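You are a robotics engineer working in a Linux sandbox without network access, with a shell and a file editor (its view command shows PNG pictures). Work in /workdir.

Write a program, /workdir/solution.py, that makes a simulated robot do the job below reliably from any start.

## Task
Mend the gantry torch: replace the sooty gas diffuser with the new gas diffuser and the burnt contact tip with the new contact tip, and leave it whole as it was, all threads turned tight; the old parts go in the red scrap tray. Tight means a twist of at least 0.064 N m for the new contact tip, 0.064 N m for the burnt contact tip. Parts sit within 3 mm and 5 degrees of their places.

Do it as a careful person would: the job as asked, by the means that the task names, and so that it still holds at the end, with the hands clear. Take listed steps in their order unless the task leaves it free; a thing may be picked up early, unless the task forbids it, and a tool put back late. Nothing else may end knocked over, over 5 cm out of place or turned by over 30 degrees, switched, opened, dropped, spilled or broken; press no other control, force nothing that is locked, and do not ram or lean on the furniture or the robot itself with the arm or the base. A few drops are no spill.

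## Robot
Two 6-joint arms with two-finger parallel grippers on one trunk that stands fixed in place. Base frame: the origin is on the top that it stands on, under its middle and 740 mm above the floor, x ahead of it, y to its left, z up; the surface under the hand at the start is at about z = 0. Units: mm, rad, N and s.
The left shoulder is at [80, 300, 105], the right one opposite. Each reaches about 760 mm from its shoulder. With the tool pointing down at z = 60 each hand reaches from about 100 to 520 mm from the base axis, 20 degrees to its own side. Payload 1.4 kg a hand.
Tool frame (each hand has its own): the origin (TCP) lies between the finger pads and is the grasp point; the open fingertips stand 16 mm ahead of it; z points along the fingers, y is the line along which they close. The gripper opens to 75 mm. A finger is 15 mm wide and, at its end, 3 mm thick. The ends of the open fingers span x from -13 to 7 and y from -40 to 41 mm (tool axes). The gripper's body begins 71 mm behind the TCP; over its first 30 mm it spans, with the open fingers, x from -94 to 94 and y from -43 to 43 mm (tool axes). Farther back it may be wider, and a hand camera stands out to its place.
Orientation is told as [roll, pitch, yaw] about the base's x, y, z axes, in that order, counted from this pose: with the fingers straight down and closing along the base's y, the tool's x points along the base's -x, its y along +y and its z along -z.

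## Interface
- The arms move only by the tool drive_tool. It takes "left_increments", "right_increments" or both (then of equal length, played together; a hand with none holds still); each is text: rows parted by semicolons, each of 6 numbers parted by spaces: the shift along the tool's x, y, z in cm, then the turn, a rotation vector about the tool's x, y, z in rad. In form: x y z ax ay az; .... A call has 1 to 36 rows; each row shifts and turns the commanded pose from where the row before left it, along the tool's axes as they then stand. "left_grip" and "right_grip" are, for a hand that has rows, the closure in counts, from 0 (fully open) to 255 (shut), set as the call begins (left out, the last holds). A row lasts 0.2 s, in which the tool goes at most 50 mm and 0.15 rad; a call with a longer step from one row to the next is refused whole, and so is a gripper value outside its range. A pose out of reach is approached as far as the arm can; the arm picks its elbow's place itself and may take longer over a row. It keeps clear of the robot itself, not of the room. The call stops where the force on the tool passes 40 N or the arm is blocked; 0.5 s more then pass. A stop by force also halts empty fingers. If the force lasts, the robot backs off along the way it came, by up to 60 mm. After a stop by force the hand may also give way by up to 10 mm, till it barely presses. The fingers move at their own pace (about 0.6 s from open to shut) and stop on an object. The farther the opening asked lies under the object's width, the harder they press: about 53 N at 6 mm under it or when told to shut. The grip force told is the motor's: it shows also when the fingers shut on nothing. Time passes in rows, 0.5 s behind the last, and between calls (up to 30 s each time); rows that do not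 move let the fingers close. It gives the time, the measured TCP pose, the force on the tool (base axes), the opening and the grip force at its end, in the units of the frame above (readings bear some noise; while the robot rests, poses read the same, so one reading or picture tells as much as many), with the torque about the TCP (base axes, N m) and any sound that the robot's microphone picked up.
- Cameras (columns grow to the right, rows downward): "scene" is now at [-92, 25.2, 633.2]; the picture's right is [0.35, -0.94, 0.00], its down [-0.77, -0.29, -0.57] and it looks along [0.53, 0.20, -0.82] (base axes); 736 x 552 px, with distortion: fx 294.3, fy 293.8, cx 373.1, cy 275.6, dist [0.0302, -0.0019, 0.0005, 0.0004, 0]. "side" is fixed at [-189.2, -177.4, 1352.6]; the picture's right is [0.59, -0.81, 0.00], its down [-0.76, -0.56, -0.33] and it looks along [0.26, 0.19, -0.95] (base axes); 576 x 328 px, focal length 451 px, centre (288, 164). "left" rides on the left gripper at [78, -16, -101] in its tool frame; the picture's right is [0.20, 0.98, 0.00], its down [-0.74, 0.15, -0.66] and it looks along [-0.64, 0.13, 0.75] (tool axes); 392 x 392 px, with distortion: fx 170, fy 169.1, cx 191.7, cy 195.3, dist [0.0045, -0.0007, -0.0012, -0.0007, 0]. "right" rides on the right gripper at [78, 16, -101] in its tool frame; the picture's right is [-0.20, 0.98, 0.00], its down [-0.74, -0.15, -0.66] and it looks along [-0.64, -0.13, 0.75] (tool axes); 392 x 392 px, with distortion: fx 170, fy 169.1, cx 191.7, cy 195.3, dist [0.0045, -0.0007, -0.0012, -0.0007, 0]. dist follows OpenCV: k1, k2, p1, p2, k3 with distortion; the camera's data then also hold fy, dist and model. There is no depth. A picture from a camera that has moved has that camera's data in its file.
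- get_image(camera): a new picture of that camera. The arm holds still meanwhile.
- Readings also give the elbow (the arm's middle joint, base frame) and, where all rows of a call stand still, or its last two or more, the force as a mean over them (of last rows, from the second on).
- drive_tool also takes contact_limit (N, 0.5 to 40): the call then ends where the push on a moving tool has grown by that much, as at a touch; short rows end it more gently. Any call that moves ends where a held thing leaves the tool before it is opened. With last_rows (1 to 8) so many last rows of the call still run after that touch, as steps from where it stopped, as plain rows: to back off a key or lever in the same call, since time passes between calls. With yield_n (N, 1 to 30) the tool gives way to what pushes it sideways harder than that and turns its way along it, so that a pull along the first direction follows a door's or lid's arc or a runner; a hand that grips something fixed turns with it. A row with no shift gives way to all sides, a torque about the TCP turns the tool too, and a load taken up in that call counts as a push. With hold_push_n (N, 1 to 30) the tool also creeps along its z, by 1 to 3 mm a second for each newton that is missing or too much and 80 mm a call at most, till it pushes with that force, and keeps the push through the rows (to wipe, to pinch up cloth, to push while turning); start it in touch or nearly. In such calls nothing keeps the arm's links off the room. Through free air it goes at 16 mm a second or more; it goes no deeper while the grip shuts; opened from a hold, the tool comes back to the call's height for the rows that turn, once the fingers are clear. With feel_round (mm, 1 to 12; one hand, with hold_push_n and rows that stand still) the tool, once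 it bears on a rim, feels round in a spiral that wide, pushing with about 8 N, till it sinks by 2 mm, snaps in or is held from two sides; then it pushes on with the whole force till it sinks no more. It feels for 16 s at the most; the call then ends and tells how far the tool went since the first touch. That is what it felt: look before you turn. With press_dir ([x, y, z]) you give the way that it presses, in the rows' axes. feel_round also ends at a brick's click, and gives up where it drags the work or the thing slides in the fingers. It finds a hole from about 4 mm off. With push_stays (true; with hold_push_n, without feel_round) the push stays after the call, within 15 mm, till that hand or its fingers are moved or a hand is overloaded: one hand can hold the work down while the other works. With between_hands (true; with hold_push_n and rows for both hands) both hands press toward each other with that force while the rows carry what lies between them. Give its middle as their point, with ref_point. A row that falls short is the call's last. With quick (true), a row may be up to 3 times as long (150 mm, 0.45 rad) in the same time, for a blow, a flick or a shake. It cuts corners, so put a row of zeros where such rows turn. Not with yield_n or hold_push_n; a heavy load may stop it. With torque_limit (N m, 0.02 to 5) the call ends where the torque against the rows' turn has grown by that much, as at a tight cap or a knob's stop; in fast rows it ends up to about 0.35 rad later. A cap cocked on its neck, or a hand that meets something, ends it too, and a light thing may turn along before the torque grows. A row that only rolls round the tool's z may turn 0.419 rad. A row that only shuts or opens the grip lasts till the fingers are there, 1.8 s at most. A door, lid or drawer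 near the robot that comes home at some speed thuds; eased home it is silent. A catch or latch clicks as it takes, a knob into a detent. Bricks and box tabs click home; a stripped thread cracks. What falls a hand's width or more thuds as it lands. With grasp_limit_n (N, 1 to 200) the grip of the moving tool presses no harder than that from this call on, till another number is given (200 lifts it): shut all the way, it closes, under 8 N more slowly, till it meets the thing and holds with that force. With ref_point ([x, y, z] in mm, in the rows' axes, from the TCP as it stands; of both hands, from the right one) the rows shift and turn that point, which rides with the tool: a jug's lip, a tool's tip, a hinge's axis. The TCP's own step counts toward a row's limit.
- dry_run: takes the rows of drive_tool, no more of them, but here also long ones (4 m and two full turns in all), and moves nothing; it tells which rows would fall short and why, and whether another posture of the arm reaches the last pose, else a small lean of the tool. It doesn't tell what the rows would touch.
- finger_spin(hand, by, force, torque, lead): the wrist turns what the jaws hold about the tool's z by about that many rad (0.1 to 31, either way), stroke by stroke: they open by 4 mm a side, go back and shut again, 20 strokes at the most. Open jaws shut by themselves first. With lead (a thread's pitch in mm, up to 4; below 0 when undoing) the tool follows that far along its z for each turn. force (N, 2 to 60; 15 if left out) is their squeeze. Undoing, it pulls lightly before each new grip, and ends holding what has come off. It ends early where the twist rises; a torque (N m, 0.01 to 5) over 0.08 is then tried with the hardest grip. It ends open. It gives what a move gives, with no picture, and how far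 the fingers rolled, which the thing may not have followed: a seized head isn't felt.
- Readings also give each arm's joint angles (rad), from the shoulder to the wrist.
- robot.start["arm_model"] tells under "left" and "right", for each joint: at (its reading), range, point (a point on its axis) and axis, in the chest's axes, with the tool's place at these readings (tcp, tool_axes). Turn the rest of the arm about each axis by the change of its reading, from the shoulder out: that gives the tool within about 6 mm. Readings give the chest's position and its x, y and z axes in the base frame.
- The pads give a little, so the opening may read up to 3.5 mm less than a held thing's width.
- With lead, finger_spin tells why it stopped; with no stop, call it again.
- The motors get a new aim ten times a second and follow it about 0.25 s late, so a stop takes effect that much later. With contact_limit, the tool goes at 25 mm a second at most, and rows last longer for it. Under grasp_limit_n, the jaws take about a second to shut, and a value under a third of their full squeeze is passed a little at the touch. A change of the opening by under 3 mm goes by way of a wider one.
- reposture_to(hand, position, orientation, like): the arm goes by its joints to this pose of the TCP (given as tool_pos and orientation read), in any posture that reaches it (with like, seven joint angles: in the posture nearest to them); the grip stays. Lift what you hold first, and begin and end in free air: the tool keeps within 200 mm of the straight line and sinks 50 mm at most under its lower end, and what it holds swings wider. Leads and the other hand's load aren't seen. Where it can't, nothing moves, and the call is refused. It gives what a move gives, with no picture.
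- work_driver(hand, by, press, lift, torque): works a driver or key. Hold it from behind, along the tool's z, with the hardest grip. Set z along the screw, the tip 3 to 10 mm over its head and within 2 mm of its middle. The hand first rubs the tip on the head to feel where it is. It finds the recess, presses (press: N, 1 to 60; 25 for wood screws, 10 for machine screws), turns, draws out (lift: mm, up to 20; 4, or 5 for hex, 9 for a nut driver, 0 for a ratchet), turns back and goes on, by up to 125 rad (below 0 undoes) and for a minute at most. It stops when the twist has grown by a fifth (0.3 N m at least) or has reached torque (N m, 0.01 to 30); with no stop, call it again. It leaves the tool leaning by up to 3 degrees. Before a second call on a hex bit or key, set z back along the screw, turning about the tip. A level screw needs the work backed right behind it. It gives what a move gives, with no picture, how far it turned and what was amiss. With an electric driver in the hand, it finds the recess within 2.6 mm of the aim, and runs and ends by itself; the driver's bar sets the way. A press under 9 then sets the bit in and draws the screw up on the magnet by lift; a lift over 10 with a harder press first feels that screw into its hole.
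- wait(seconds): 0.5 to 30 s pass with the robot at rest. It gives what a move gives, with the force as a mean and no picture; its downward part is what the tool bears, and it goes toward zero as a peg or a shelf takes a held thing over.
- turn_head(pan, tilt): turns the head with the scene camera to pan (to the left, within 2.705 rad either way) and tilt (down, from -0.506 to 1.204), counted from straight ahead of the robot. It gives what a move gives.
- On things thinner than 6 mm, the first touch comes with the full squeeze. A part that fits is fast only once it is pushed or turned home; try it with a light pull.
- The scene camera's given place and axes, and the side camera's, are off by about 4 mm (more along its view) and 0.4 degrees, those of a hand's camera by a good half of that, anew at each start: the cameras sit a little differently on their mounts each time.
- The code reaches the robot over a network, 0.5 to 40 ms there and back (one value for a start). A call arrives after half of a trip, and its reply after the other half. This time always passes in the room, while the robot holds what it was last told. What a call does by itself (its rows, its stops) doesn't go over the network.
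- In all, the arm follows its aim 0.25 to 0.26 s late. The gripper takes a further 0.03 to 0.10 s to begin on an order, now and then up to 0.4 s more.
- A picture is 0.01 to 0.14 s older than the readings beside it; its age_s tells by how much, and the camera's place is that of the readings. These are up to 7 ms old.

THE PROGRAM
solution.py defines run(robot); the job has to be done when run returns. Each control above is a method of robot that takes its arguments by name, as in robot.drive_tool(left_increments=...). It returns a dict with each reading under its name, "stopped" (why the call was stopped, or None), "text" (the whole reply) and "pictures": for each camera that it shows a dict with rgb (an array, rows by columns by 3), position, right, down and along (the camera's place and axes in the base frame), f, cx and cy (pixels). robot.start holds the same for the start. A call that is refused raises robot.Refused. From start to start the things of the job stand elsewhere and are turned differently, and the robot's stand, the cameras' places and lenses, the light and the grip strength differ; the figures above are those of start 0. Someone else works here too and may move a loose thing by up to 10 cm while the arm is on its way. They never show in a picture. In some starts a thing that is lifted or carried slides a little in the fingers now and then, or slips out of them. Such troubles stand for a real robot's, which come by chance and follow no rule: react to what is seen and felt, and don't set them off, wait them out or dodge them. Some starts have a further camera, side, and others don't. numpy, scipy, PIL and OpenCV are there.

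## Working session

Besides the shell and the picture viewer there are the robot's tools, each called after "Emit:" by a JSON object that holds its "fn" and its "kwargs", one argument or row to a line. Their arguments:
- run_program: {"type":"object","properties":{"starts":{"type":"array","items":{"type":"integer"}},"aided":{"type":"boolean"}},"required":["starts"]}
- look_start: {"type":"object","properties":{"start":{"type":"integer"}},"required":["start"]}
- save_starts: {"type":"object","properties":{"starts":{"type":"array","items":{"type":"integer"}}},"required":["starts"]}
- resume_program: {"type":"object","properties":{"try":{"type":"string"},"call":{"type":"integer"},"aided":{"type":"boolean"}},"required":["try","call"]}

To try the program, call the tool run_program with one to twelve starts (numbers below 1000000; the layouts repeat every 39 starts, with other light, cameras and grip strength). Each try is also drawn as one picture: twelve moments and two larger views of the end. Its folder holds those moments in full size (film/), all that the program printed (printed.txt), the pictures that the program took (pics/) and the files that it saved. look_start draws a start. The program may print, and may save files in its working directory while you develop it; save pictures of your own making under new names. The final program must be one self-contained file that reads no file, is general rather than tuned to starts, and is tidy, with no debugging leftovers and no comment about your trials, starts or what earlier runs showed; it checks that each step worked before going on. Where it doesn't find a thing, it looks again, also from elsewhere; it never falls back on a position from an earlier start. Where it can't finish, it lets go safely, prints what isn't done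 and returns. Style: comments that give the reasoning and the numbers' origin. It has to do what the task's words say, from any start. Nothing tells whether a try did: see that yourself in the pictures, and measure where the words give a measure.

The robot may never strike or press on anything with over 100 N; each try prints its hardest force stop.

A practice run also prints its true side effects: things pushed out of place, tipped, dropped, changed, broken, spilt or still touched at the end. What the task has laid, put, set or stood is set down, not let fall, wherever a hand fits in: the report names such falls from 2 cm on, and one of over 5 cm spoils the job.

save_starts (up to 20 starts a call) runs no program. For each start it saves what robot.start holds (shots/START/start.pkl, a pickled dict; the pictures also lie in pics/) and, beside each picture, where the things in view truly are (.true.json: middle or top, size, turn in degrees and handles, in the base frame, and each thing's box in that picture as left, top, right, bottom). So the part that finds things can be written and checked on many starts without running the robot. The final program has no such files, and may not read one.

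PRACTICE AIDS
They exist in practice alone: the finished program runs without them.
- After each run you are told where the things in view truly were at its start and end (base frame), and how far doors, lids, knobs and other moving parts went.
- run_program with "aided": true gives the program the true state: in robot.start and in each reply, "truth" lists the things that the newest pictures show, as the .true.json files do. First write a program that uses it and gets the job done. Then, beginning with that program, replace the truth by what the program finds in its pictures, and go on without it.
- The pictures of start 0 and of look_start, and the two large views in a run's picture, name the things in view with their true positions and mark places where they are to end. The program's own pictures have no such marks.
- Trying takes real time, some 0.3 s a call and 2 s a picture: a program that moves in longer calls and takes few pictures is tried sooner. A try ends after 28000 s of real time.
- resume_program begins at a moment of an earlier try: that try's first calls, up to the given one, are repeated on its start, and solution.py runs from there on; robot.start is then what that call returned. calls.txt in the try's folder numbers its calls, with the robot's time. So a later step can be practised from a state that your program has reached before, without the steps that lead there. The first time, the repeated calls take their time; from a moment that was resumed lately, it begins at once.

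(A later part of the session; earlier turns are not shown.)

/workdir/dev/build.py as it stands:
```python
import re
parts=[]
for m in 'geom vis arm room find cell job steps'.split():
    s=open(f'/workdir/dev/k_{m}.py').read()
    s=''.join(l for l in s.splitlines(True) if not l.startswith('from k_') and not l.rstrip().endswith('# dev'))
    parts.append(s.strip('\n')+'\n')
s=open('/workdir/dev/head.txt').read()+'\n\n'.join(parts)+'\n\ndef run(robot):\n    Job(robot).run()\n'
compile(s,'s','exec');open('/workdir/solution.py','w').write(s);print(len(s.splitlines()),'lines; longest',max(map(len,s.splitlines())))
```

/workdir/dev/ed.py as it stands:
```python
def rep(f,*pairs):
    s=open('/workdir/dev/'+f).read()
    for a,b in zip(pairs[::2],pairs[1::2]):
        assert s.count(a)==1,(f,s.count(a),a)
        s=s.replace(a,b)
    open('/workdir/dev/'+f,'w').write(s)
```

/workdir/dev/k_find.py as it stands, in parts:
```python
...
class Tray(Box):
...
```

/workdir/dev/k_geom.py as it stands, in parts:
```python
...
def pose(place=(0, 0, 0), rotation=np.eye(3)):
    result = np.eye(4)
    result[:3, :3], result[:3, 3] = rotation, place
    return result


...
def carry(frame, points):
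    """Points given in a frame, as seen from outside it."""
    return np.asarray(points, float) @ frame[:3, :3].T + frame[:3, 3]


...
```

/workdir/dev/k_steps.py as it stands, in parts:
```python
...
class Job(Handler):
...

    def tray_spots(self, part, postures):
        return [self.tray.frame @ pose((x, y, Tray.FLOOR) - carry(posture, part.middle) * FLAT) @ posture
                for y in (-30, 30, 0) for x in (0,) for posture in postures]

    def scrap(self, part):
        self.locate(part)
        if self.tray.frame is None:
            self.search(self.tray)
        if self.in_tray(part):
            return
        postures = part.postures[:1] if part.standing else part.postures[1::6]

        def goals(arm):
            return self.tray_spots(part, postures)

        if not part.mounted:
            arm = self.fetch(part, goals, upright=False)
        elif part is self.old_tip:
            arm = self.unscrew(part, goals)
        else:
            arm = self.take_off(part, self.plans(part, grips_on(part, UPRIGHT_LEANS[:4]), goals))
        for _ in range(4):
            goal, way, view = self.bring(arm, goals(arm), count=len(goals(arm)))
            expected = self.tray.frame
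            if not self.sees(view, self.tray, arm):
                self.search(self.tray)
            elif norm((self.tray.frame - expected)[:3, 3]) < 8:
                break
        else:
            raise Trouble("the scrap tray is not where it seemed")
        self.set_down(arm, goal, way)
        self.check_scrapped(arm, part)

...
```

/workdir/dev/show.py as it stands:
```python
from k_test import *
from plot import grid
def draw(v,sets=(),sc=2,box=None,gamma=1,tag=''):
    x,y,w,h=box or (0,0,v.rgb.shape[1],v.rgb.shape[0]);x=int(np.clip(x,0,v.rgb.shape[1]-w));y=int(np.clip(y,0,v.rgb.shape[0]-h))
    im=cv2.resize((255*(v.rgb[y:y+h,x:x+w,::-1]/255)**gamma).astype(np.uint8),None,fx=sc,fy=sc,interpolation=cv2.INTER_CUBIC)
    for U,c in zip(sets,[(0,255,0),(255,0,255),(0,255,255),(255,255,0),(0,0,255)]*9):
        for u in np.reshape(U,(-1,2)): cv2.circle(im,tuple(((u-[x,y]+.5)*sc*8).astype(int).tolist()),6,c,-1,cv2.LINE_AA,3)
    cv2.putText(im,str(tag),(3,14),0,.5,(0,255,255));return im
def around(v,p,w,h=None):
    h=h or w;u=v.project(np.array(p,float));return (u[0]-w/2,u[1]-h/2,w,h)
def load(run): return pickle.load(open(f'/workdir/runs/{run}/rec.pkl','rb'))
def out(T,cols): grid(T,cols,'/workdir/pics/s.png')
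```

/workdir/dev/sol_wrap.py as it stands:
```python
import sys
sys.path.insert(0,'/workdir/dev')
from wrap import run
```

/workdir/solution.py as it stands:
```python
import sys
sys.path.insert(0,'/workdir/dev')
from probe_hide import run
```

Emit:
{"fn": "run_program", "kwargs": {
  "starts": [20,25],
  "aided": true
}}

```text
start 20: the program ran to its end; ended at 1477 s after 655 calls; force stops 0; side effects: none; picture: runs/036_start20/film.png
truly, at the start (base frame, mm): new gas diffuser middle [260.0, -217.0, 10.0], turned 142.0 degrees; new contact tip middle [366.0, -35.0, 23.0], turned 51.0 degrees; long copper nozzle middle [280.0, -140.0, 103.0], turned -90.0 degrees; scrap top [270.0, 160.0, 4.0], turned -90.0 degrees; red scrap tray middle [270.0, 160.0, 16.0], turned -90.0 degrees; leaflet middle [507.0, -99.0, 133.0], turned -87.0 degrees
truly, at the end (base frame, mm): new gas diffuser middle [280.0, -140.0, 89.0], turned -175.0 degrees; new contact tip middle [280.0, -140.0, 117.0], turned -1.0 degrees; long copper nozzle middle [280.0, -140.0, 103.0], turned -90.0 degrees; sooty gas diffuser middle [272.0, 161.0, 14.0], turned -45.0 degrees; burnt contact tip middle [272.0, 132.0, 27.0], turned -1.0 degrees; scrap top [270.0, 160.0, 4.0], turned -90.0 degrees; red scrap tray middle [270.0, 160.0, 16.0], turned -90.0 degrees; leaflet middle [507.0, -99.0, 133.0], turned -87.0 degrees
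diffuser at [ 108. -233.    0.]
foot 10.915265921766746
Trouble in the step 'put the sooty gas diffuser in the scrap tray': the sooty gas diffuser is not in the fingers
Trouble in the step 'put the sooty gas diffuser in the scrap tray': no good grip on the sooty gas diffuser is found
The torch is mended.
calls 655 pics 87 time 1475.5 cpu 187

start 25: the program ran to its end; ended at 1558 s after 715 calls; force stops 0; side effects: none; picture: runs/036_start25/film.png
truly, at the start (base frame, mm): new gas diffuser middle [96.0, -139.0, 10.0], turned 133.0 degrees; new contact tip middle [278.0, -232.0, 23.0], turned 36.0 degrees; long copper nozzle middle [280.0, -140.0, 103.0], turned -90.0 degrees; scrap top [270.0, 160.0, 4.0], turned -90.0 degrees; leaflet middle [498.0, -192.0, 133.0], turned -93.0 degrees; red scrap tray middle [270.0, 160.0, 16.0], turned -90.0 degrees
truly, at the end (base frame, mm): new gas diffuser middle [280.0, -140.0, 89.0], turned 137.0 degrees; new contact tip middle [280.0, -140.0, 117.0], turned 50.0 degrees; long copper nozzle middle [281.0, -140.0, 103.0], turned -92.0 degrees; sooty gas diffuser middle [272.0, 193.0, 14.0], turned -46.0 degrees; burnt contact tip middle [267.0, 128.0, 27.0], turned 0.0 degrees; scrap top [270.0, 160.0, 4.0], turned -90.0 degrees; red scrap tray middle [270.0, 160.0, 16.0], turned -90.0 degrees; leaflet middle [498.0, -192.0, 133.0], turned -93.0 degrees
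diffuser at [-109.   60.    0.]
foot 12.096899916432868
Trouble in the step 'put the sooty gas diffuser in the scrap tray': the sooty gas diffuser is not in the fingers
The torch is mended.
calls 715 pics 87 time 1556.7 cpu 132
```

```bash
cd /workdir/runs; for d in 036_start20 036_start25; do echo == $d; sed -n '/HIDDEN/,/fit_diffuser ====/p' $d/log.txt | grep -v "sees \(scrap\|tip rack\|new\|burnt\)" | grep -v "sight_torch" | cut -c1-150 | uniq -f2 | head -70;  sed -n '/fit_nozzle ====/,$p' $d/log.txt | grep "measure_load\|foot_height" | uniq | cut -c1-130; done
```

```text
== 036_start20
 235  540 HIDDEN
 235  540 scrap ======== sooty gas diffuser
 236  540 sees nozzle [ 104.1 -230.    38. ] up fit0.99 err [-1.9  3.   0. ]
 236  540 survey #28
 239  553 approach sooty gas diffuser cost16 op38 arc0 r [ -0.1  -0.4 147.1] h29 l0.28 o37.5
 245  563 TROUBLE the sooty gas diffuser is not in the fingers
 245  563 recover ========
 250  575 scrap ======== sooty gas diffuser
 250  575 search sooty gas diffuser
 251  575 sees nozzle [ 104.2 -230.    38. ] up fit0.99 err [-1.8  3.   0. ]
 251  575 sees sooty gas diffuser NO (true None)
 251  575 survey #30
 254  585 sees sooty gas diffuser NO (true None)
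 327  732 TROUBLE the sooty gas diffuser is not to be found
 328  732 sees nozzle [ 103.9 -229.8   38. ] up fit0.98 err [-2.1  3.2  0. ]
 328  732 sees sooty gas diffuser NO (true None)
 328  732 survey #47
 331  744 approach nozzle cost1 op45 arc0 r [ 101.7 -232.4  135.7] h59 l0.28 o45.5
 332  744 sees nozzle [ 106.2 -232.8   38. ] up fit1.02 err [0.2 0.2 0. ]
 334  746 sees nozzle [ 105.8 -233.4   38. ] up fit1.04 err [-0.2 -0.4  0. ]
 337  753 shut_on r [ 104.  -236.    58.5] h60 l0.28 o27.3 F[-0.3  0.3  0.2]
 338  756 lift r [ 104.2 -235.9  124.4] h60 l0.28 o27.3
 341  764 measure_load [-0.  -0.1  0.8 -0.1  0.  -0. ] 85 -> err [ 0.4 -0.3 -0. ]
 341  764 bring r [-120.9  133.5  127.8] h60 l0.26 o27.3 goal [-118.9  138.8    0. ]
 343  769 let_go r [-120.5  134.4   58.3] h59 l0.28 o27.3 foot [-119.2  136.5    0.6] F[0.2 0.7 1.1]
 346  775 search sooty gas diffuser
 349  783 sees nozzle [-119.7  136.1   38. ] up fit0.97 err [ 0.3 -0.9  0. ]
 349  783 sees sooty gas diffuser [ 102.2 -229.4   10. ] lying50 fit0.78 err [-1.8  2.6  0. ]
 349  783 survey #51
 352  793 approach sooty gas diffuser cost11 op38 arc0 r [ 104.7 -231.5   96.7] h49 l0.29 o37.7
 353  793 sees sooty gas diffuser [ 103.6 -233.1   10. ] up fit0.96 err [-0.4 -1.1  0. ]
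 353  793 TROUBLE the sooty gas diffuser lies otherwise than it seemed
 358  812 sees sooty gas diffuser [ 103.5 -232.4   10. ] up fit0.93 err [-0.5 -0.4  0. ]
 363  834 sees sooty gas diffuser [ 103.3 -231.4   10. ] up fit0.92 err [-0.7  0.6  0. ]
 368  859 sees sooty gas diffuser [ 103.5 -232.3   10. ] up fit0.93 err [-0.5 -0.3  0. ]
 373  883 sees sooty gas diffuser [ 103.1 -232.8   10. ] up fit0.92 err [-0.9 -0.8  0. ]
 373  883 TROUBLE no good grip on the sooty gas diffuser is found
 373  883 recover ========
 376  888 scrap ======== sooty gas diffuser
 377  888 sees nozzle [-119.9  136.1   38. ] up fit0.96 err [ 0.1 -0.9  0. ]
 377  888 sees sooty gas diffuser [ 102.1 -229.2   10. ] up fit0.75 err [-1.9  2.8  0. ]
 377  888 survey #57
 379  896 approach sooty gas diffuser cost4 op38 arc0 r [  97.1 -228.5   96.4] h-14 l0.28 o37.7
 380  896 sees sooty gas diffuser [ 103.  -232.5   10. ] up fit0.97 err [-1.  -0.5  0. ]
 382  899 sees sooty gas diffuser [ 104.2 -233.4   10. ] up fit1.03 err [ 0.2 -1.4  0. ]
 387  909 shut_on r [ 101.4 -232.5   20.1] h-14 l0.28 o19.2 F[-1.1  1.1  0.1]
 388  912 lift r [ 101.5 -230.2   91.5] h-15 l0.27 o19.2
 392  923 measure_load [ 0.1 -0.1  0.5 -0.   0.   0. ] 29 -> err [1.5 0.2 2.6]
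 392  923 bring r [-11.4 286.2 100.2] h74 l0.30 o19.2 goal [ -7.  300.6   4. ]
 394  929 let_go r [ -7.4 297.9  25.9] h75 l0.29 o19.2 foot [ -6.5 300.9   6.4] F[-0.6 -3.3  1.7]
 398  935 check_scrapped 0.69
 398  935 fit_diffuser ========
 606 1386 measure_load [ 0.   0.1  1.1 -0.1  0.   0. ] 85 -> err [-0.1 -0.9  0.5]
 618 1406 foot_height [-1.7 -1.1 99.5] F[-1.  -0.8  5.4]
 618 1406 foot_height [-1.4 -0.7 99.1] F[-1.  -0.8  5.4]
 624 1416 foot_height [-0.6 -2.  99. ] F[ 0.1 -1.8  3.2]
 629 1424 foot_height [-0.2  0.4 92.8] F[ 0.  -0.3 -2.6]
 630 1427 foot_height [ 0.6 -0.4 74.5] F[1.9 0.8 2. ]
== 036_start25
 252  569 HIDDEN
 252  569 scrap ======== sooty gas diffuser
 253  569 sees nozzle [-110.2   62.1   38. ] up fit0.97 err [-0.2  0.1  0. ]
 253  569 survey #28
 256  584 approach sooty gas diffuser cost18 op38 arc0 l [ -7.4  -3.7 150.5] h-61 l0.44 o38.1
 262  595 TROUBLE the sooty gas diffuser is not in the fingers
 262  595 recover ========
 267  608 scrap ======== sooty gas diffuser
 267  608 search sooty gas diffuser
 268  608 sees nozzle [-110.2   62.1   38. ] up fit0.97 err [-0.2  0.1  0. ]
 268  608 sees sooty gas diffuser NO (true [-110.   61.   10.])
 268  608 survey #30
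 271  617 sees sooty gas diffuser NO (true None)
 274  623 sees sooty gas diffuser [-322.7  258.9   10. ] lying130 fit0.87 err False
 277  629 sees sooty gas diffuser NO (true None)
 361  808 TROUBLE the sooty gas diffuser is not to be found
 362  808 sees nozzle [-110.1   62.1   38. ] up fit0.98 err [-0.1  0.1  0. ]
 362  808 sees sooty gas diffuser NO (true None)
 362  808 survey #51
 365  821 approach nozzle cost0 op45 arc0 l [-120.9   64.   135.9] h-76 l0.29 o45.8
 366  821 sees nozzle [-110.4   62.2   38. ] up fit1.06 err [-0.4  0.2  0. ]
 368  824 sees nozzle [-110.8   62.4   38. ] up fit1.06 err [-0.8  0.4  0. ]
 376  839 shut_on l [-112.1   65.5   60.4] h-75 l0.29 o26.9 F[ 0.4  0.6 -0.1]
 377  842 lift l [-112.2   68.   124.2] h-75 l0.26 o26.9
 380  846 measure_load [ 0.3 -0.3  0.7 -0.3 -0.1  0. ] 89 -> err [-0.2 -0.5  0.9]
 380  846 bring l [-155.2  217.8  134.5] h-75 l0.28 o26.9 goal [-156.7  211.9    0. ]
 382  851 let_go l [-160.8  218.7   60.6] h-75 l0.26 o26.9 foot [-160.3  216.5    0.9] F[ 1.2 -2.2  3.9]
 385  857 search sooty gas diffuser
 388  865 sees nozzle [-159.6  216.1   38. ] up fit0.97 err [ 0.4 -0.9  0. ]
 388  865 sees sooty gas diffuser NO (true [-111.   63.   10.])
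 388  865 survey #55
 391  876 sees sooty gas diffuser [-110.8   61.9   10. ] up fit0.85 err [ 0.2 -1.1  0. ]
 394  880 sees sooty gas diffuser [-110.3   62.1   10. ] up fit0.83 err [ 0.7 -0.9  0. ]
 399  901 approach sooty gas diffuser cost0 op38 arc0 l [-115.6   63.7   96.3] h-76 l0.29 o38.1
 400  901 sees sooty gas diffuser [-110.8   63.2   10. ] up fit0.92 err [0.2 0.2 0. ]
 402  904 sees sooty gas diffuser [-111.4   63.3   10. ] up fit0.96 err [-0.4  0.3  0. ]
 410  917 settle [ 2.4  0.9 -0.3] [ 2.   0.8 -0.3] [ 2.3  0.9 -0.3] [ 2.3  0.9 -0.3] [ 2.5  1.  -0.2] [ 2.6  1.  -0.3] [ 0.9  0.5 -0.3] [ 0.3  0.4 -0.
 411  920 shut_on l [-113.3   65.8   20.7] h-75 l0.29 o18.9 F[0.4 0.7 0.2]
 412  923 lift l [-112.8   66.3   93.2] h-75 l0.28 o18.9
 415  928 measure_load [ 0.1  0.  -0.8  0.   0.  -0. ] 33 -> err [-0.6  0.1  1.2]
 415  928 bring l [ -6.2 337.6  99.8] h-59 l0.28 o19.1 goal [ -6.9 331.    4. ]
 417  934 let_go l [-10.2 334.9  27.3] h-59 l0.27 o19.1 foot [ -9.  332.5   5.7] F[0.5 0.3 5.2]
 421  940 check_scrapped 1.14
 421  940 fit_diffuser ========
 664 1457 measure_load [-0.2  0.2  1.8  0.4 -0.   0. ] 90 -> err [ 1.5 -0.8 -1.7]
 676 1477 foot_height [-1.2 -2.1 98. ] F[-1.5  0.1  3.3]
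 676 1477 foot_height [-2.5 -1.9 98.8] F[-1.5  0.1  3.3]
 684 1490 foot_height [-0.2 -0.8 94.4] F[ 1.1  1.  -0.5]
 685 1493 foot_height [ 0.4 -0.6 73.5] F[0.7 1.3 1.5]
```

```bash
cd /workdir/dev && cat > e.py <<'EOF'
import ed
ed.rep('k_steps.py','''    def tray_spots(self, part, postures):
        return [self.tray.frame @ pose((x, y, Tray.FLOOR) - carry(posture, part.middle) * FLAT) @ posture
                for y in (-30, 30, 0) for x in (0,) for posture in postures]
''','''    def tray_spots(self, arm, part):
        """Places in the tray for a part, standing or lying as it is now."""
        frame = arm.hand @ arm.held if arm.load is part else part.frame
        return [self.tray.frame @ pose((0, y, Tray.FLOOR) - carry(posture, part.middle) * FLAT) @ posture
                for y in (-30, 30, 0) for posture in (part.postures[:1] if frame[2, 2] > 0.7 else part.postures[1::6])]
''','''        postures = part.postures[:1] if part.standing else part.postures[1::6]

        def goals(arm):
            return self.tray_spots(part, postures)
''','''
        def goals(arm):
            return self.tray_spots(arm, part)
''')
EOF
python3 e.py && python3 build.py && cp ../solution.py solution_v2.py && cp sol_wrap.py ../solution.py
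```

```text
2135 lines; longest 126
```

Emit:
{"fn": "run_program", "kwargs": {
  "starts": [26,28,32,34,36,37,62,147,39,40,41,42],
  "aided": true
}}

```text
start 26: the program ran to its end; ended at 1033 s after 456 calls; force stops 0; side effects: none; picture: runs/037_start26/film.png
truly, at the start (base frame, mm): new gas diffuser middle [250.0, -188.0, 10.0], turned 108.0 degrees; new contact tip middle [345.0, -128.0, 23.0], turned 40.0 degrees; long copper nozzle middle [280.0, -40.0, 103.0], turned -90.0 degrees; burnt contact tip middle [280.0, -40.0, 117.0], turned -90.0 degrees; scrap top [270.0, 260.0, 4.0], turned -90.0 degrees; red scrap tray middle [270.0, 260.0, 16.0], turned -90.0 degrees; leaflet middle [519.0, -14.0, 133.0], turned -95.0 degrees
truly, at the end (base frame, mm): new gas diffuser middle [280.0, -40.0, 89.0], turned 149.0 degrees; new contact tip middle [280.0, -40.0, 117.0], turned 61.0 degrees; long copper nozzle middle [281.0, -39.0, 104.0], turned -90.0 degrees; sooty gas diffuser middle [275.0, 290.0, 14.0], turned -30.0 degrees; burnt contact tip middle [270.0, 233.0, 27.0], turned 18.0 degrees; scrap top [272.0, 259.0, 4.0], turned -90.0 degrees; red scrap tray middle [272.0, 259.0, 16.0], turned -90.0 degrees
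The torch is mended.
calls 456 pics 47 time 1031.2 cpu 68

start 28: the program ran to its end; ended at 1032 s after 452 calls; force stops 0; side effects: none; picture: runs/037_start28/film.png
truly, at the start (base frame, mm): new gas diffuser middle [212.0, -221.0, 10.0], turned 74.0 degrees; new contact tip middle [151.0, -186.0, 23.0], turned -91.0 degrees; long copper nozzle middle [280.0, -140.0, 103.0], turned -90.0 degrees; burnt contact tip middle [280.0, -140.0, 117.0], turned -90.0 degrees; scrap top [270.0, 160.0, 4.0], turned -90.0 degrees; red scrap tray middle [270.0, 160.0, 16.0], turned -90.0 degrees; leaflet middle [509.0, -9.0, 133.0], turned -88.0 degrees
truly, at the end (base frame, mm): new gas diffuser middle [280.0, -140.0, 89.0], turned 118.0 degrees; new contact tip middle [280.0, -140.0, 117.0], turned -62.0 degrees; long copper nozzle middle [281.0, -139.0, 104.0], turned -92.0 degrees; sooty gas diffuser middle [277.0, 186.0, 14.0], turned -30.0 degrees; burnt contact tip middle [273.0, 129.0, 27.0], turned 0.0 degrees; scrap top [273.0, 158.0, 4.0], turned -90.0 degrees; red scrap tray middle [273.0, 158.0, 16.0], turned -90.0 degrees
The torch is mended.
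calls 452 pics 47 time 1030.1 cpu 73

start 32: the program ran to its end; ended at 1155 s after 541 calls; force stops 0; side effects: none; picture: runs/037_start32/film.png
truly, at the start (base frame, mm): new gas diffuser middle [236.0, -255.0, 10.0], turned 18.0 degrees; new contact tip middle [175.0, -7.0, 23.0], turned -3.0 degrees; long copper nozzle middle [280.0, -40.0, 103.0], turned -90.0 degrees; scrap top [270.0, 260.0, 4.0], turned -90.0 degrees; red scrap tray middle [270.0, 260.0, 16.0], turned -90.0 degrees; leaflet middle [495.0, 74.0, 133.0], turned -103.0 degrees
truly, at the end (base frame, mm): new gas diffuser middle [280.0, -40.0, 89.0], turned 77.0 degrees; new contact tip middle [280.0, -40.0, 117.0], turned -33.0 degrees; long copper nozzle middle [281.0, -39.0, 103.0], turned -90.0 degrees; sooty gas diffuser middle [272.0, 291.0, 14.0], turned -90.0 degrees; burnt contact tip middle [273.0, 229.0, 27.0], turned 0.0 degrees; scrap top [271.0, 260.0, 4.0], turned -90.0 degrees; red scrap tray middle [271.0, 260.0, 16.0], turned -90.0 degrees
The torch is mended.
calls 541 pics 50 time 1154.2 cpu 70

start 34: the program ran to its end; ended at 1136 s after 538 calls; force stops 0; side effects: none; picture: runs/037_start34/film.png
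truly, at the start (base frame, mm): new gas diffuser middle [328.0, -175.0, 10.0], turned -65.0 degrees; new contact tip middle [352.0, 18.0, 23.0], turned -160.0 degrees; long copper nozzle middle [280.0, -40.0, 103.0], turned -90.0 degrees; scrap top [270.0, 260.0, 4.0], turned -90.0 degrees; red scrap tray middle [270.0, 260.0, 16.0], turned -90.0 degrees; leaflet middle [517.0, -22.0, 133.0], turned -77.0 degrees
truly, at the end (base frame, mm): new gas diffuser middle [280.0, -40.0, 89.0], turned -49.0 degrees; new contact tip middle [280.0, -40.0, 117.0], turned 177.0 degrees; long copper nozzle middle [281.0, -39.0, 103.0], turned -94.0 degrees; sooty gas diffuser middle [273.0, 293.0, 14.0], turned -91.0 degrees; burnt contact tip middle [278.0, 232.0, 27.0], turned 0.0 degrees; scrap top [270.0, 260.0, 4.0], turned -90.0 degrees; red scrap tray middle [270.0, 260.0, 16.0], turned -90.0 degrees
The torch is mended.
calls 538 pics 50 time 1134.4 cpu 66

start 36: the program ran to its end; ended at 974 s after 435 calls; force stops 0; side effects: none; picture: runs/037_start36/film.png
truly, at the start (base frame, mm): new gas diffuser middle [146.0, -40.0, 10.0], turned -111.0 degrees; new contact tip middle [256.0, -231.0, 23.0], turned 104.0 degrees; long copper nozzle middle [280.0, -40.0, 103.0], turned -90.0 degrees; scrap top [270.0, 260.0, 4.0], turned -90.0 degrees; red scrap tray middle [270.0, 260.0, 16.0], turned -90.0 degrees; leaflet middle [519.0, 70.0, 133.0], turned -99.0 degrees
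truly, at the end (base frame, mm): new gas diffuser middle [280.0, -40.0, 89.0], turned -143.0 degrees; new contact tip middle [280.0, -40.0, 117.0], turned 166.0 degrees; long copper nozzle middle [280.0, -40.0, 103.0], turned -90.0 degrees; sooty gas diffuser middle [273.0, 291.0, 14.0], turned -30.0 degrees; burnt contact tip middle [271.0, 232.0, 27.0], turned -1.0 degrees; scrap top [270.0, 260.0, 4.0], turned -90.0 degrees; red scrap tray middle [270.0, 260.0, 16.0], turned -90.0 degrees
The torch is mended.
calls 435 pics 47 time 973.1 cpu 70

start 37: the program ran to its end; ended at 1005 s after 448 calls; force stops 0; side effects: none; picture: runs/037_start37/film.png
truly, at the start (base frame, mm): new gas diffuser middle [352.0, -25.0, 10.0], turned 109.0 degrees; new contact tip middle [312.0, -187.0, 23.0], turned -20.0 degrees; long copper nozzle middle [280.0, -40.0, 103.0], turned -90.0 degrees; scrap top [270.0, 260.0, 4.0], turned -90.0 degrees; red scrap tray middle [270.0, 260.0, 16.0], turned -90.0 degrees; leaflet middle [515.0, 97.0, 133.0], turned -88.0 degrees
truly, at the end (base frame, mm): new gas diffuser middle [280.0, -40.0, 89.0], turned 114.0 degrees; new contact tip middle [280.0, -40.0, 117.0], turned -2.0 degrees; long copper nozzle middle [281.0, -39.0, 104.0], turned -93.0 degrees; sooty gas diffuser middle [274.0, 290.0, 14.0], turned -91.0 degrees; burnt contact tip middle [270.0, 233.0, 27.0], turned 13.0 degrees; scrap top [274.0, 258.0, 4.0], turned -90.0 degrees; red scrap tray middle [274.0, 258.0, 16.0], turned -90.0 degrees; leaflet middle [515.0, 97.0, 133.0], turned -88.0 degrees
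The torch is mended.
calls 448 pics 47 time 1003.6 cpu 70

start 62: the program ran to its end; ended at 1053 s after 469 calls; force stops 0; side effects: none; picture: runs/037_start62/film.png
truly, at the start (base frame, mm): new gas diffuser middle [120.0, 7.0, 10.0], turned 32.0 degrees; new contact tip middle [142.0, -194.0, 23.0], turned 112.0 degrees; long copper nozzle middle [230.0, 110.0, 103.0], turned -90.0 degrees; scrap top [220.0, 410.0, 4.0], turned -90.0 degrees; red scrap tray middle [220.0, 410.0, 16.0], turned -90.0 degrees; leaflet middle [433.0, 112.0, 133.0], turned -92.0 degrees
truly, at the end (base frame, mm): new contact tip middle [230.0, 110.0, 117.0], turned 106.0 degrees; long copper nozzle middle [231.0, 109.0, 103.0], turned -90.0 degrees; sooty gas diffuser middle [220.0, 376.0, 14.0], turned 21.0 degrees; burnt contact tip middle [220.0, 436.0, 27.0], turned 56.0 degrees; scrap top [220.0, 410.0, 4.0], turned -90.0 degrees; red scrap tray middle [220.0, 410.0, 16.0], turned -90.0 degrees; leaflet middle [433.0, 112.0, 133.0], turned -92.0 degrees
The torch is mended.
calls 469 pics 49 time 1051.2 cpu 81

start 147: the program ran to its end; ended at 1050 s after 480 calls; force stops 0; side effects: none; picture: runs/037_start147/film.png
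truly, at the start (base frame, mm): new gas diffuser middle [196.0, -216.0, 10.0], turned 108.0 degrees; new contact tip middle [241.0, -206.0, 23.0], turned -5.0 degrees; long copper nozzle middle [280.0, -140.0, 103.0], turned -90.0 degrees; burnt contact tip middle [280.0, -140.0, 117.0], turned -90.0 degrees; scrap top [270.0, 160.0, 4.0], turned -90.0 degrees; leaflet middle [504.0, -181.0, 133.0], turned -72.0 degrees; red scrap tray middle [270.0, 160.0, 16.0], turned -90.0 degrees
truly, at the end (base frame, mm): new gas diffuser middle [280.0, -140.0, 89.0], turned 169.0 degrees; new contact tip middle [280.0, -140.0, 117.0], turned 43.0 degrees; long copper nozzle middle [281.0, -140.0, 103.0], turned -90.0 degrees; sooty gas diffuser middle [277.0, 161.0, 14.0], turned -59.0 degrees; burnt contact tip middle [276.0, 129.0, 27.0], turned -1.0 degrees; scrap top [270.0, 160.0, 4.0], turned -90.0 degrees; red scrap tray middle [270.0, 160.0, 16.0], turned -90.0 degrees; leaflet middle [504.0, -181.0, 133.0], turned -72.0 degrees
The torch is mended.
calls 480 pics 47 time 1048.8 cpu 70

start 39: the program ran to its end; ended at 1039 s after 476 calls; force stops 0; side effects: none; picture: runs/037_start39/film.png
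truly, at the start (base frame, mm): new gas diffuser middle [242.0, -202.0, 10.0], turned 155.0 degrees; new contact tip middle [310.0, -40.0, 23.0], turned -57.0 degrees; long copper nozzle middle [280.0, 60.0, 103.0], turned -90.0 degrees; burnt contact tip middle [280.0, 60.0, 117.0], turned -90.0 degrees; scrap top [270.0, 360.0, 4.0], turned -90.0 degrees; red scrap tray middle [270.0, 360.0, 16.0], turned -90.0 degrees; leaflet middle [486.0, 87.0, 133.0], turned -86.0 degrees
truly, at the end (base frame, mm): new gas diffuser middle [280.0, 60.0, 89.0], turned -147.0 degrees; new contact tip middle [280.0, 60.0, 117.0], turned -65.0 degrees; long copper nozzle middle [279.0, 61.0, 103.0], turned -90.0 degrees; sooty gas diffuser middle [271.0, 362.0, 14.0], turned -1.0 degrees; burnt contact tip middle [244.0, 394.0, 10.0], turned -123.0 degrees; scrap top [270.0, 360.0, 4.0], turned -90.0 degrees; red scrap tray middle [270.0, 360.0, 16.0], turned -90.0 degrees; leaflet middle [486.0, 87.0, 133.0], turned -86.0 degrees
The torch is mended.
calls 476 pics 47 time 1037.3 cpu 69

start 40: the program ran to its end; ended at 1125 s after 503 calls; force stops 0; side effects: none; picture: runs/037_start40/film.png
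truly, at the start (base frame, mm): new gas diffuser middle [172.0, -250.0, 10.0], turned -123.0 degrees; new contact tip middle [305.0, -321.0, 6.0], turned -100.0 degrees; long copper nozzle middle [230.0, -90.0, 103.0], turned -90.0 degrees; burnt contact tip middle [230.0, -90.0, 117.0], turned -90.0 degrees; scrap top [220.0, 210.0, 4.0], turned -90.0 degrees; leaflet middle [454.0, -131.0, 133.0], turned -100.0 degrees; red scrap tray middle [220.0, 210.0, 16.0], turned -90.0 degrees
truly, at the end (base frame, mm): new gas diffuser middle [230.0, -90.0, 89.0], turned -49.0 degrees; new contact tip middle [230.0, -90.0, 117.0], turned -76.0 degrees; long copper nozzle middle [230.0, -90.0, 103.0], turned -90.0 degrees; sooty gas diffuser middle [221.0, 244.0, 14.0], turned -105.0 degrees; burnt contact tip middle [223.0, 181.0, 27.0], turned -105.0 degrees; scrap top [221.0, 212.0, 4.0], turned -90.0 degrees; red scrap tray middle [221.0, 212.0, 16.0], turned -90.0 degrees; leaflet middle [455.0, -130.0, 133.0], turned -100.0 degrees
Trouble in the step 'screw the new contact tip in tight': the right hand does not get to its place
The torch is mended.
calls 503 pics 52 time 1123.1 cpu 107

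start 41: the program ran to its end; ended at 1175 s after 527 calls; force stops 0; side effects: none; picture: runs/037_start41/film.png
truly, at the start (base frame, mm): new gas diffuser middle [110.0, -150.0, 10.0], turned 92.0 degrees; new contact tip middle [316.0, -35.0, 31.0], turned 5.0 degrees; long copper nozzle middle [280.0, -40.0, 103.0], turned -90.0 degrees; burnt contact tip middle [280.0, -40.0, 117.0], turned -90.0 degrees; scrap top [270.0, 260.0, 4.0], turned -90.0 degrees; red scrap tray middle [270.0, 260.0, 16.0], turned -90.0 degrees; leaflet middle [491.0, 82.0, 133.0], turned -96.0 degrees
truly, at the end (base frame, mm): new gas diffuser middle [280.0, -40.0, 89.0], turned 75.0 degrees; new contact tip middle [280.0, -40.0, 117.0], turned 77.0 degrees; long copper nozzle middle [280.0, -40.0, 103.0], turned -90.0 degrees; sooty gas diffuser middle [274.0, 290.0, 14.0], turned -94.0 degrees; burnt contact tip middle [270.0, 231.0, 27.0], turned 0.0 degrees; scrap top [272.0, 259.0, 4.0], turned -90.0 degrees; red scrap tray middle [272.0, 259.0, 16.0], turned -90.0 degrees; leaflet middle [491.0, 82.0, 133.0], turned -96.0 degrees
The torch is mended.
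calls 527 pics 52 time 1173.4 cpu 77

start 42: the program ran to its end; ended at 1077 s after 479 calls; force stops 0; side effects: none; picture: runs/037_start42/film.png
truly, at the start (base frame, mm): new gas diffuser middle [437.0, -233.0, 10.0], turned -138.0 degrees; new contact tip middle [328.0, -123.0, 23.0], turned 144.0 degrees; long copper nozzle middle [280.0, -40.0, 103.0], turned -90.0 degrees; scrap top [270.0, 260.0, 4.0], turned -90.0 degrees; red scrap tray middle [270.0, 260.0, 16.0], turned -90.0 degrees; leaflet middle [448.0, 128.0, 133.0], turned -86.0 degrees
truly, at the end (base frame, mm): new gas diffuser middle [437.0, -233.0, 10.0], turned -138.0 degrees; new contact tip middle [328.0, -123.0, 23.0], turned 144.0 degrees; long copper nozzle middle [169.0, -1.0, 38.0], turned -91.0 degrees; sooty gas diffuser middle [276.0, 291.0, 14.0], turned -48.0 degrees; burnt contact tip middle [275.0, 231.0, 27.0], turned 18.0 degrees; scrap top [272.0, 260.0, 4.0], turned -90.0 degrees; red scrap tray middle [272.0, 260.0, 16.0], turned -90.0 degrees; leaflet middle [448.0, 128.0, 133.0], turned -86.0 degrees
Trouble in the step 'fit the new gas diffuser': the new gas diffuser is no longer there
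Trouble in the step 'fit the new gas diffuser': the new gas diffuser is no longer there
Trouble in the step 'fit the new gas diffuser': the new gas diffuser is no longer there
Trouble in the step 'fit the new gas diffuser': the new gas diffuser is not to be found
Trouble in the step 'fit the new gas diffuser': the new gas diffuser is not to be found
Trouble in the step 'fit the new gas diffuser': the new gas diffuser is not to be found
Not done: fit the new gas diffuser; screw the new contact tip in tight; put the nozzle back on; check the scrap and take the hands clear
calls 479 pics 84 time 1077.2 cpu 136
```

```bash
cd /workdir/runs; grep -n "diffuser" 037_start42/log.txt | grep -v "sooty" | cut -c1-150 | awk '!/ NO /||1' | head -70; grep -n "survey #" 037_start42/log.txt | head -3
```

```text
5:   8   13 sees new gas diffuser [ 154.8 -191.9   10. ] up fit0.81 err [-2.2  1.1  0. ]
17:  34   83 sees new gas diffuser [ 155.  -192.2   10. ] up fit0.84 err [-2.   0.8  0. ]
32:  57  135 sees new gas diffuser [ 155. -192.   10.] up fit0.89 err [-2.  1.  0.]
39:  58  135 sees new gas diffuser [ 155. -192.   10.] up fit0.89 err [-2.  1.  0.]
90: 179  422 sees new gas diffuser [ 155.3 -192.    10. ] up fit0.95 err [-1.7  1.   0. ]
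105: 199  466 fit_diffuser ========
109: 202  469 sees new gas diffuser [ 155. -192.   10.] up fit0.87 err [-2.  1.  0.]
114: 205  482 approach new gas diffuser cost52 op38 arc0 r [ 157.7 -224.5   91.6] h89 l0.85 o37.6
116: 206  482 sees new gas diffuser [ 158.1 -191.3   10. ] up fit1.03 err [1.1 1.7 0. ]
118: 208  486 sees new gas diffuser NO (true [ 157. -193.   10.])
119: 208  486 TROUBLE the new gas diffuser is no longer there
121: 213  499 fit_diffuser ========
122: 213  499 search new gas diffuser
126: 214  499 sees new gas diffuser [ 154.9 -192.    10. ] up fit0.68 err [-2.1  1.   0. ]
131: 217  512 approach new gas diffuser cost52 op38 arc0 r [ 147.4 -222.9   90.5] h74 l0.85 o37.7
133: 218  512 sees new gas diffuser [ 157.8 -191.1   10. ] up fit0.91 err [0.8 1.9 0. ]
135: 220  515 sees new gas diffuser NO (true [ 157. -193.   10.])
136: 220  515 TROUBLE the new gas diffuser is no longer there
138: 225  527 fit_diffuser ========
139: 225  527 search new gas diffuser
143: 226  527 sees new gas diffuser NO (true [ 157. -193.   10.])
149: 229  537 sees new gas diffuser [ 156.3 -192.7   10. ] up fit0.71 err [-0.7  0.3 -0. ]
151: 232  542 sees new gas diffuser [ 156.7 -193.1   10. ] up fit0.79 err [-0.3 -0.1 -0. ]
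152: 237  558 approach new gas diffuser cost64 op38 arc0 r [ 157.1 -222.4   93.4] h90 l0.85 o37.5
154: 238  558 sees new gas diffuser [ 157.5 -189.7   10. ] up fit0.79 err [0.5 3.3 0. ]
156: 240  561 sees new gas diffuser NO (true [ 157. -193.   10.])
157: 240  561 TROUBLE the new gas diffuser is no longer there
159: 245  575 fit_diffuser ========
160: 245  575 search new gas diffuser
164: 246  575 sees new gas diffuser NO (true [ 157. -193.   10.])
170: 249  585 sees new gas diffuser NO (true [ 157. -193.   10.])
172: 252  591 sees new gas diffuser NO (true [ 157. -193.   10.])
174: 257  605 sees new gas diffuser NO (true [ 157. -193.   10.])
176: 260  612 sees new gas diffuser NO (true [ 157. -193.   10.])
178: 265  626 sees new gas diffuser NO (true [ 157. -193.   10.])
180: 270  640 sees new gas diffuser NO (true [ 157. -193.   10.])
182: 275  654 sees new gas diffuser NO (true [ 157. -193.   10.])
184: 280  666 sees new gas diffuser NO (true [ 157. -193.   10.])
186: 285  680 sees new gas diffuser NO (true [ 157. -193.   10.])
188: 290  694 sees new gas diffuser NO (true [ 157. -193.   10.])
190: 295  703 sees new gas diffuser NO (true [ 157. -193.   10.])
192: 300  709 sees new gas diffuser NO (true [ 157. -193.   10.])
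194: 305  716 sees new gas diffuser NO (true [ 157. -193.   10.])
196: 310  723 sees new gas diffuser NO (true [ 157. -193.   10.])
198: 315  729 sees new gas diffuser NO (true [ 157. -193.   10.])
200: 320  738 sees new gas diffuser NO (true [ 157. -193.   10.])
201: 322  742 TROUBLE the new gas diffuser is not to be found
203: 323  744 fit_diffuser ========
204: 323  744 search new gas diffuser
208: 324  744 sees new gas diffuser NO (true [ 157. -193.   10.])
214: 327  754 sees new gas diffuser NO (true [ 157. -193.   10.])
216: 330  760 sees new gas diffuser NO (true [ 157. -193.   10.])
218: 335  774 sees new gas diffuser NO (true [ 157. -193.   10.])
220: 338  780 sees new gas diffuser NO (true [ 157. -193.   10.])
222: 343  794 sees new gas diffuser NO (true [ 157. -193.   10.])
224: 348  808 sees new gas diffuser NO (true [ 157. -193.   10.])
226: 353  822 sees new gas diffuser NO (true [ 157. -193.   10.])
228: 358  833 sees new gas diffuser NO (true [ 157. -193.   10.])
230: 363  847 sees new gas diffuser NO (true [ 157. -193.   10.])
232: 368  861 sees new gas diffuser NO (true [ 157. -193.   10.])
234: 373  869 sees new gas diffuser NO (true [ 157. -193.   10.])
236: 378  876 sees new gas diffuser NO (true [ 157. -193.   10.])
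238: 383  883 sees new gas diffuser NO (true [ 157. -193.   10.])
240: 388  889 sees new gas diffuser NO (true [ 157. -193.   10.])
242: 393  896 sees new gas diffuser NO (true [ 157. -193.   10.])
244: 398  903 sees new gas diffuser NO (true [ 157. -193.   10.])
245: 400  906 TROUBLE the new gas diffuser is not to be found
247: 401  908 fit_diffuser ========
248: 401  908 search new gas diffuser
252: 402  908 sees new gas diffuser NO (true [ 157. -193.   10.])
6:   8   13 survey #0
18:  34   83 survey #7
34:  57  135 survey #10
```

```bash
cd /workdir/runs; sed -n '/fit_tip ====/,/tighten/p' 037_start40/log.txt | grep -v "sees \(scrap\|tip rack\|sooty\|burnt\|nozz\)" | cut -c1-260 | head -50
```

```text
 232  530 fit_tip ========
 235  537 sees new contact tip [  77.2 -231.9    5.5] lying-10 fit0.85 err [ 2.2 -0.9 -0.5]
 235  537 survey #27
 238  559 approach new contact tip cost27 op29 arc0 r [  68.3 -229.2   91.2] h-10 l0.42 o29.4
 239  559 sight_torch #28 False r [  68.3 -229.2   91.2] h-10 l0.42 o29.4 sd1.5
 239  559 sees new contact tip [  78.2 -232.7    5.5] lying-10 fit0.92 err [ 3.2 -1.7 -0.5]
 241  562 sight_torch #29 False r [  70.3 -231.8   47. ] h-10 l0.42 o29.4 sd1.5
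 241  562 sees new contact tip [  77.5 -232.7    5.5] lying-10 fit0.94 err [ 2.5 -1.7 -0.5]
 250  576 TROUBLE the right hand does not get to its place
 250  576 settle [ 6.3 -1.3 -0.9] [ 6.5 -1.  -0.7] [ 6.4 -1.9 -0.7] [ 6.1 -1.2 -1. ] [ 6.1 -2.4 -0.8] [ 6.4 -1.8 -0.6] [ 6.2 -2.1 -0.8] [ 6.1 -2.1 -0.8] [ 6.2 -2.3 -0.7]
 250  576 recover ========
 255  586 fit_tip ========
 256  586 sees new contact tip [  76.8 -231.9    5.5] lying-10 fit0.86 err [ 1.8 -0.9 -0.5]
 256  586 survey #30
 259  610 approach new contact tip cost40 op29 arc0 r [  77.3 -229.9   91.3] h-9 l0.45 o29.2
 260  610 sight_torch #31 False r [  77.3 -229.9   91.3] h-9 l0.45 o29.2 sd1.5
 260  610 sees new contact tip [  78.1 -232.9    5.5] lying-10 fit0.95 err [ 3.1 -1.9 -0.5]
 262  612 sight_torch #32 False r [  76.5 -233.1   43.9] h-9 l0.44 o29.2 sd1.5
 262  612 sees new contact tip [  77.2 -231.7    5.5] lying-10 fit0.94 err [ 2.2 -0.7 -0.5]
 271  627 settle [-2.6 -0.5 -0.8] [-2.4 -0.8 -0.8] [-2.4  0.1 -0.8] [-2.4 -0.4 -0.8] [-2.4  0.1 -0.8] [-2.4 -0.6 -0.8] [-2.4  0.3 -0.9] [-2.4  0.1 -0.9] [-2.5  0.1 -0.9]
 272  629 shut_on r [  73.  -230.6   18.2] h-9 l0.43 o12.1 F[-0.4  0.9  0.4]
 273  632 lift r [  72.8 -230.5   90.6] h-9 l0.43 o12.0
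 276  640 sight_torch #33 True r [ -21.2 -112.7   92.3] h119 l0.43 o12.0 sd0.3 load err [-0.1  1.2 -0.4]
 276  640 measure_load [-0.2 -0.2  1.1  0.4 -0.1  0. ] 43 -> err [-0.4  2.3 -0.1]
 276  640 bring r [ -21.2 -112.7   92.3] h119 l0.43 o12.0 goal [ -14.4 -130.1    5.5]
 278  645 let_go r [ -20.3 -113.3   18. ] h120 l0.43 o12.0 foot [ -11.4 -127.8    5.5] F[-0.3 -1.4  5.1]
 286  667 approach new contact tip cost6 op29 arc0 r [-24.4 -99.4  89.5] h120 l0.51 o28.8
 287  667 sight_torch #34 True r [-23.7 -97.7  90.1] h120 l0.51 o28.8 sd0.3
 287  667 sees new contact tip [ -22.3 -108.8    5.5] lying119 fit0.90 err [-1.3  2.2 -0.5]
 289  670 sight_torch #35 False r [ -24.4 -103.4   45.5] h119 l0.52 o28.8 sd0.8
 289  670 sees new contact tip [ -22.4 -108.5    5.5] lying119 fit0.92 err [-1.4  2.5 -0.5]
 298  684 settle [ 0.9  1.1 -2.9] [ 0.7  1.  -2.9] [ 0.7  1.1 -2.9] [ 1.1  1.  -3. ] [ 0.9  1.3 -3. ] [ 0.8  0.9 -3.1] [ 0.9  0.7 -3. ] [ 0.9  1.1 -2.8] [ 0.9  1.2 -3. ]
 299  687 shut_on r [ -22.5 -103.1   18.5] h119 l0.54 o12.0 F[-1.8  0.6  3. ]
 300  690 lift r [-18.3 -96.3  91.2] h119 l0.52 o12.0
 303  696 sight_torch #36 True r [  2.2 -12.1 169.1] h74 l1.04 o11.9 sd0.5 load err [-0.2  1.4  3.4]
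 303  696 measure_load [-0.1 -0.1 -2.2  0.3 -0.1  0. ] 53 -> err [0.  1.2 1.2]
 303  696 bring r [  2.2 -12.1 169.1] h74 l1.04 o11.9 goal [ 0.  0. 94.]
 305  699 sight_torch #37 True r [ -0.4  -9.9 136.3] h75 l1.05 o11.9 sd0.4 load err [0.3 1.5 0.5]
 313  712 settle [-3.8 -2.7 -1. ] [-3.3 -2.6 -2.7] [-4.1 -2.3 -3.6] [-3.1 -1.3 -2.4] [-2.  -2.  -2.7] [-3.3 -1.3 -2.4] [-1.8 -2.1 -2.4] [-0.8 -0.6 -0.3] [-0.6  0.  -0.2]
 319  721 foot_height [ 0.4  0.8 99.2] F[-0.6 -0.7  3.5]
 322  728 holds_fast True rose 0.2 r [ -9.6  -6.4 128.2] h30 l1.03 o12.0
 322  728 let_go r [ -9.6  -6.4 128.2] h30 l1.03 o12.0 foot [ 1.7 -0.5 98.7] F[ 1.3  0.4 -5.9]
 330  749 approach new contact tip cost1 op28 arc9 r [  3.6  -1.7 175.7] h105 l0.29 o28.1
 331  749 sight_torch #38 True r [  3.2  -1.8 175.5] h105 l0.29 o28.1 sd0.2
 340  766 swing_back r [ -3.9  -0.3 126.8] h-14 l0.28 o28.1 tw 
 346  779 shut_on r [  0.7  -2.8 125.2] h104 l0.28 o11.9 F[-0.2 -1.3  0.5]
 347  784 swing_back r [ -3.3   0.7 124.5] h-14 l0.28 o11.9 tw []
 353  797 shut_on r [  1.1  -3.6 125.3] h105 l0.28 o11.9 F[-0.8 -1.1 -0.5]
 354  802 swing_back r [ -4.3   1.1 125.1] h-14 l0.28 o11.8 tw []
 359  813 shut_on r [  0.9  -2.7 123.4] h104 l0.28 o11.7 F[0.2 0.6 0.5]
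```

```bash
cd /workdir/dev; grep -n "sight_torch" ../runs/037_start42/log.txt | sed -n 20,32p | cut -c1-100; cat t10.py; cat v.py | head -30
```

```text
132: 218  512 sight_torch #26 True r [ 145.7 -220.1   90.3] h74 l0.85 o37.7 sd0.9
134: 220  515 sight_torch #27 True r [ 155.7 -206.5   46.4] h75 l0.85 o37.7 sd1.0
148: 229  537 sight_torch #29 True r [-49.4 -48.6 174.4] h44 l0.31 o51.7 sd0.3
150: 232  542 sight_torch #30 False r [  69.7 -167.2  166.3] h-14 l0.46 o51.7 sd1.2
153: 238  558 sight_torch #31 True r [ 157.3 -222.7   93.5] h90 l0.84 o37.5 sd0.8
155: 240  561 sight_torch #32 True r [ 157.  -206.7   45.2] h90 l0.85 o37.5 sd0.9
169: 249  585 sight_torch #34 True r [-50.8 -48.9 172.1] h44 l0.31 o51.5 sd0.3
171: 252  591 sight_torch #35 True r [ -3.3 -68.3 173.7] h90 l0.32 o51.5 sd0.3
173: 257  605 sight_torch #36 True l [-36.5  60.9 178.1] h-59 l0.32 o32.9 sd0.2
175: 260  612 sight_torch #37 True l [-68.4  22.4 177.8] h-15 l0.32 o32.9 sd0.3
177: 265  626 sight_torch #38 True r [ -47.2 -139.1  176.5] h30 l0.33 o51.5 sd0.3
179: 270  640 sight_torch #39 True r [-153.5  -98.4  176.5] h60 l0.33 o51.5 sd0.4
181: 275  654 sight_torch #40 False r [  95.3 -108.9  173.9] h0 l0.32 o51.5 sd1.0
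# offline finder on recorded views: t10.py thing run_start ...
from k_steps import *
from t7 import make
from show import *
import sys
def runs(n):
    n,s=n.split('_');return f'{int(n):03d}_start{s}'
OPT=[a for a in sys.argv if a[0]=='-'];sys.argv=[a for a in sys.argv if a[0]!='-']
class Fake:
    pass
def replay(run,name,show=(),fresh=False):
    s=int(run.split('_')[1])%39;L=load(runs(run));j=make(s);th=[t for t in j.things if name in t.name][0];th.frame=None;T=[];good=[]
    real=j.arms;key={'nozzle':'long copper nozzle'}.get(th.name,th.name)
    for i,l in enumerate(L):
        v=unrec(l)
        if l['load']==th.name:
            th.frame=None;continue
        for t in j.things:
            if t is not th:t.frame=l['things'][t.name];t.mounted=t.frame is not None and t.frame[2,3]>50
        f=l['things'][th.name]
        if f is not None and f[2,3]>50:continue
        arm=None
        if l['tag']=='survey':j.leaflet=find_leaflet(v,j.on_bench) or j.leaflet;j.arms=real
        else:
            if i<2 or (i<5 and l['h']=='left'):continue
            arm=Fake();arm.name=l['h'];arm.hand=l['hand'];arm.opening=l['opening'];arm.held=l['held']
            arm.load=l['load'] and [t for t in j.things if t.name==l['load']][0];j.arms=[a for a in real if a.name!=arm.name]
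        tr=l['truth'].get(key)
        if '-f' in OPT:th.frame=None
        r=j.sees(v,th,arm);near=tr is not None and arm and norm(tr[0]-v.eye)<330 and v.inside(v.project(tr[0]),10)
        if r or near or (not arm and i<12):
            m='%s #%d %s '%(run,i,l['h'] or 'head')
            if r:
                vt=th.votes;k=vt.argmax();opp=vt[1+(k-1+18)%36] if k else vt[1:].max()
                m+='%s fit%.2f err%s votes %.2f/%.2f/up%.2f'%('up' if th.standing else 'lying%d'%np.degrees(np.arctan2(th.frame[1,2],th.frame[0,2])),th.fit,tr and (th.centre-tr[0]).round(1),vt[k],opp,vt[0])
            else:m+='NO'
            if not r or tr is None or norm(th.centre-tr[0])>3 or '-v' in OPT:print(m)
            else:good.append(th.fit)
        if i in show:
            sh=j.shown(v,arm,th);p=tr[0] if tr else th.centre;w=90 if arm else 45
            S=[v.project(silhouette(th.profile,carry(inverse(th.frame),v.eye),3)[0],th.frame)] if r else []
            T.append(cv2.resize(draw(v,S,360//w,around(v,p,w),.8,'%s %d'%(run,i)),(360,360)))
            u=copy.copy(v);u.rgb=np.dstack([th.tone(*tones(v))*255,th.likeness(v,sh)*255,(1-sh)*200]).astype(np.float32)
            T.append(cv2.resize(draw(u,S,360//w,around(v,p,w),1),(360,360)))
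    print(run,'good',len(good),np.round(np.percentile(good or [0],[0,50]),2));return T
if __name__=='__main__':
    T=[]
    for a in sys.argv[2:]:
        r,*sh=a.split(':');T+=replay(r,sys.argv[1],[int(x) for x in sh[0].split(',')] if sh else ())
    if T:out(T,4)
# v.py run idx[:box] ...   draws recorded views with the believed things
from k_steps import *
from show import draw,load,out,unrec,around
import sys,glob
def runs(n):
    n,s=n.split('_');return f'{int(n):03d}_start{s}'
PROF={'nozzle':NOZZLE,'burnt contact tip':TIP,'new contact tip':TIP,'sooty gas diffuser':DIFFUSER,'new gas diffuser':DIFFUSER}
if __name__=='__main__':
  T=[]
  for a in sys.argv[1:]:
    if a[0]=='r':L=load(runs(a[1:]));continue
    i,*z=a.split(':');l=L[int(i)];v=unrec(l);S=[]
    F=dict(l['things'])
    if l['load']:F[l['load']]=l['hand']@l['held']
    for n,f in F.items():
        if f is not None and n in PROF:
            try:S.append(v.project(silhouette(PROF[n],carry(inverse(f),v.eye),5)[0],f))
            except Exception:pass
    if z:
        q=z[0].split(',');w=int(q[-1]);p=np.array(q[:3],float) if len(q)>1 else carry(l['hand'],(0,0,10))
        T.append(cv2.resize(draw(v,S,max(1,480//w),around(v,p,w),.8,a),(480,480)))
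    else:T.append(cv2.resize(draw(v,S,2,None,.8,a),(480,480)))
  out(T,min(len(T),3))
```

```bash
cd /workdir/dev; OMP_NUM_THREADS=1 python3 t10.py "new gas" 37_42:23,24,27,31,32,29 | head -20
```

```text
37_42 #24 right NO
37_42 #27 right up fit0.63 err[2.9 7.  0. ] votes 1.44/0.60/up1.44
37_42 #31 right up fit1.03 err[0.5 3.3 0. ] votes 1.85/0.04/up1.85
37_42 #32 right NO
37_42 good 35 [0.66 0.89]
```

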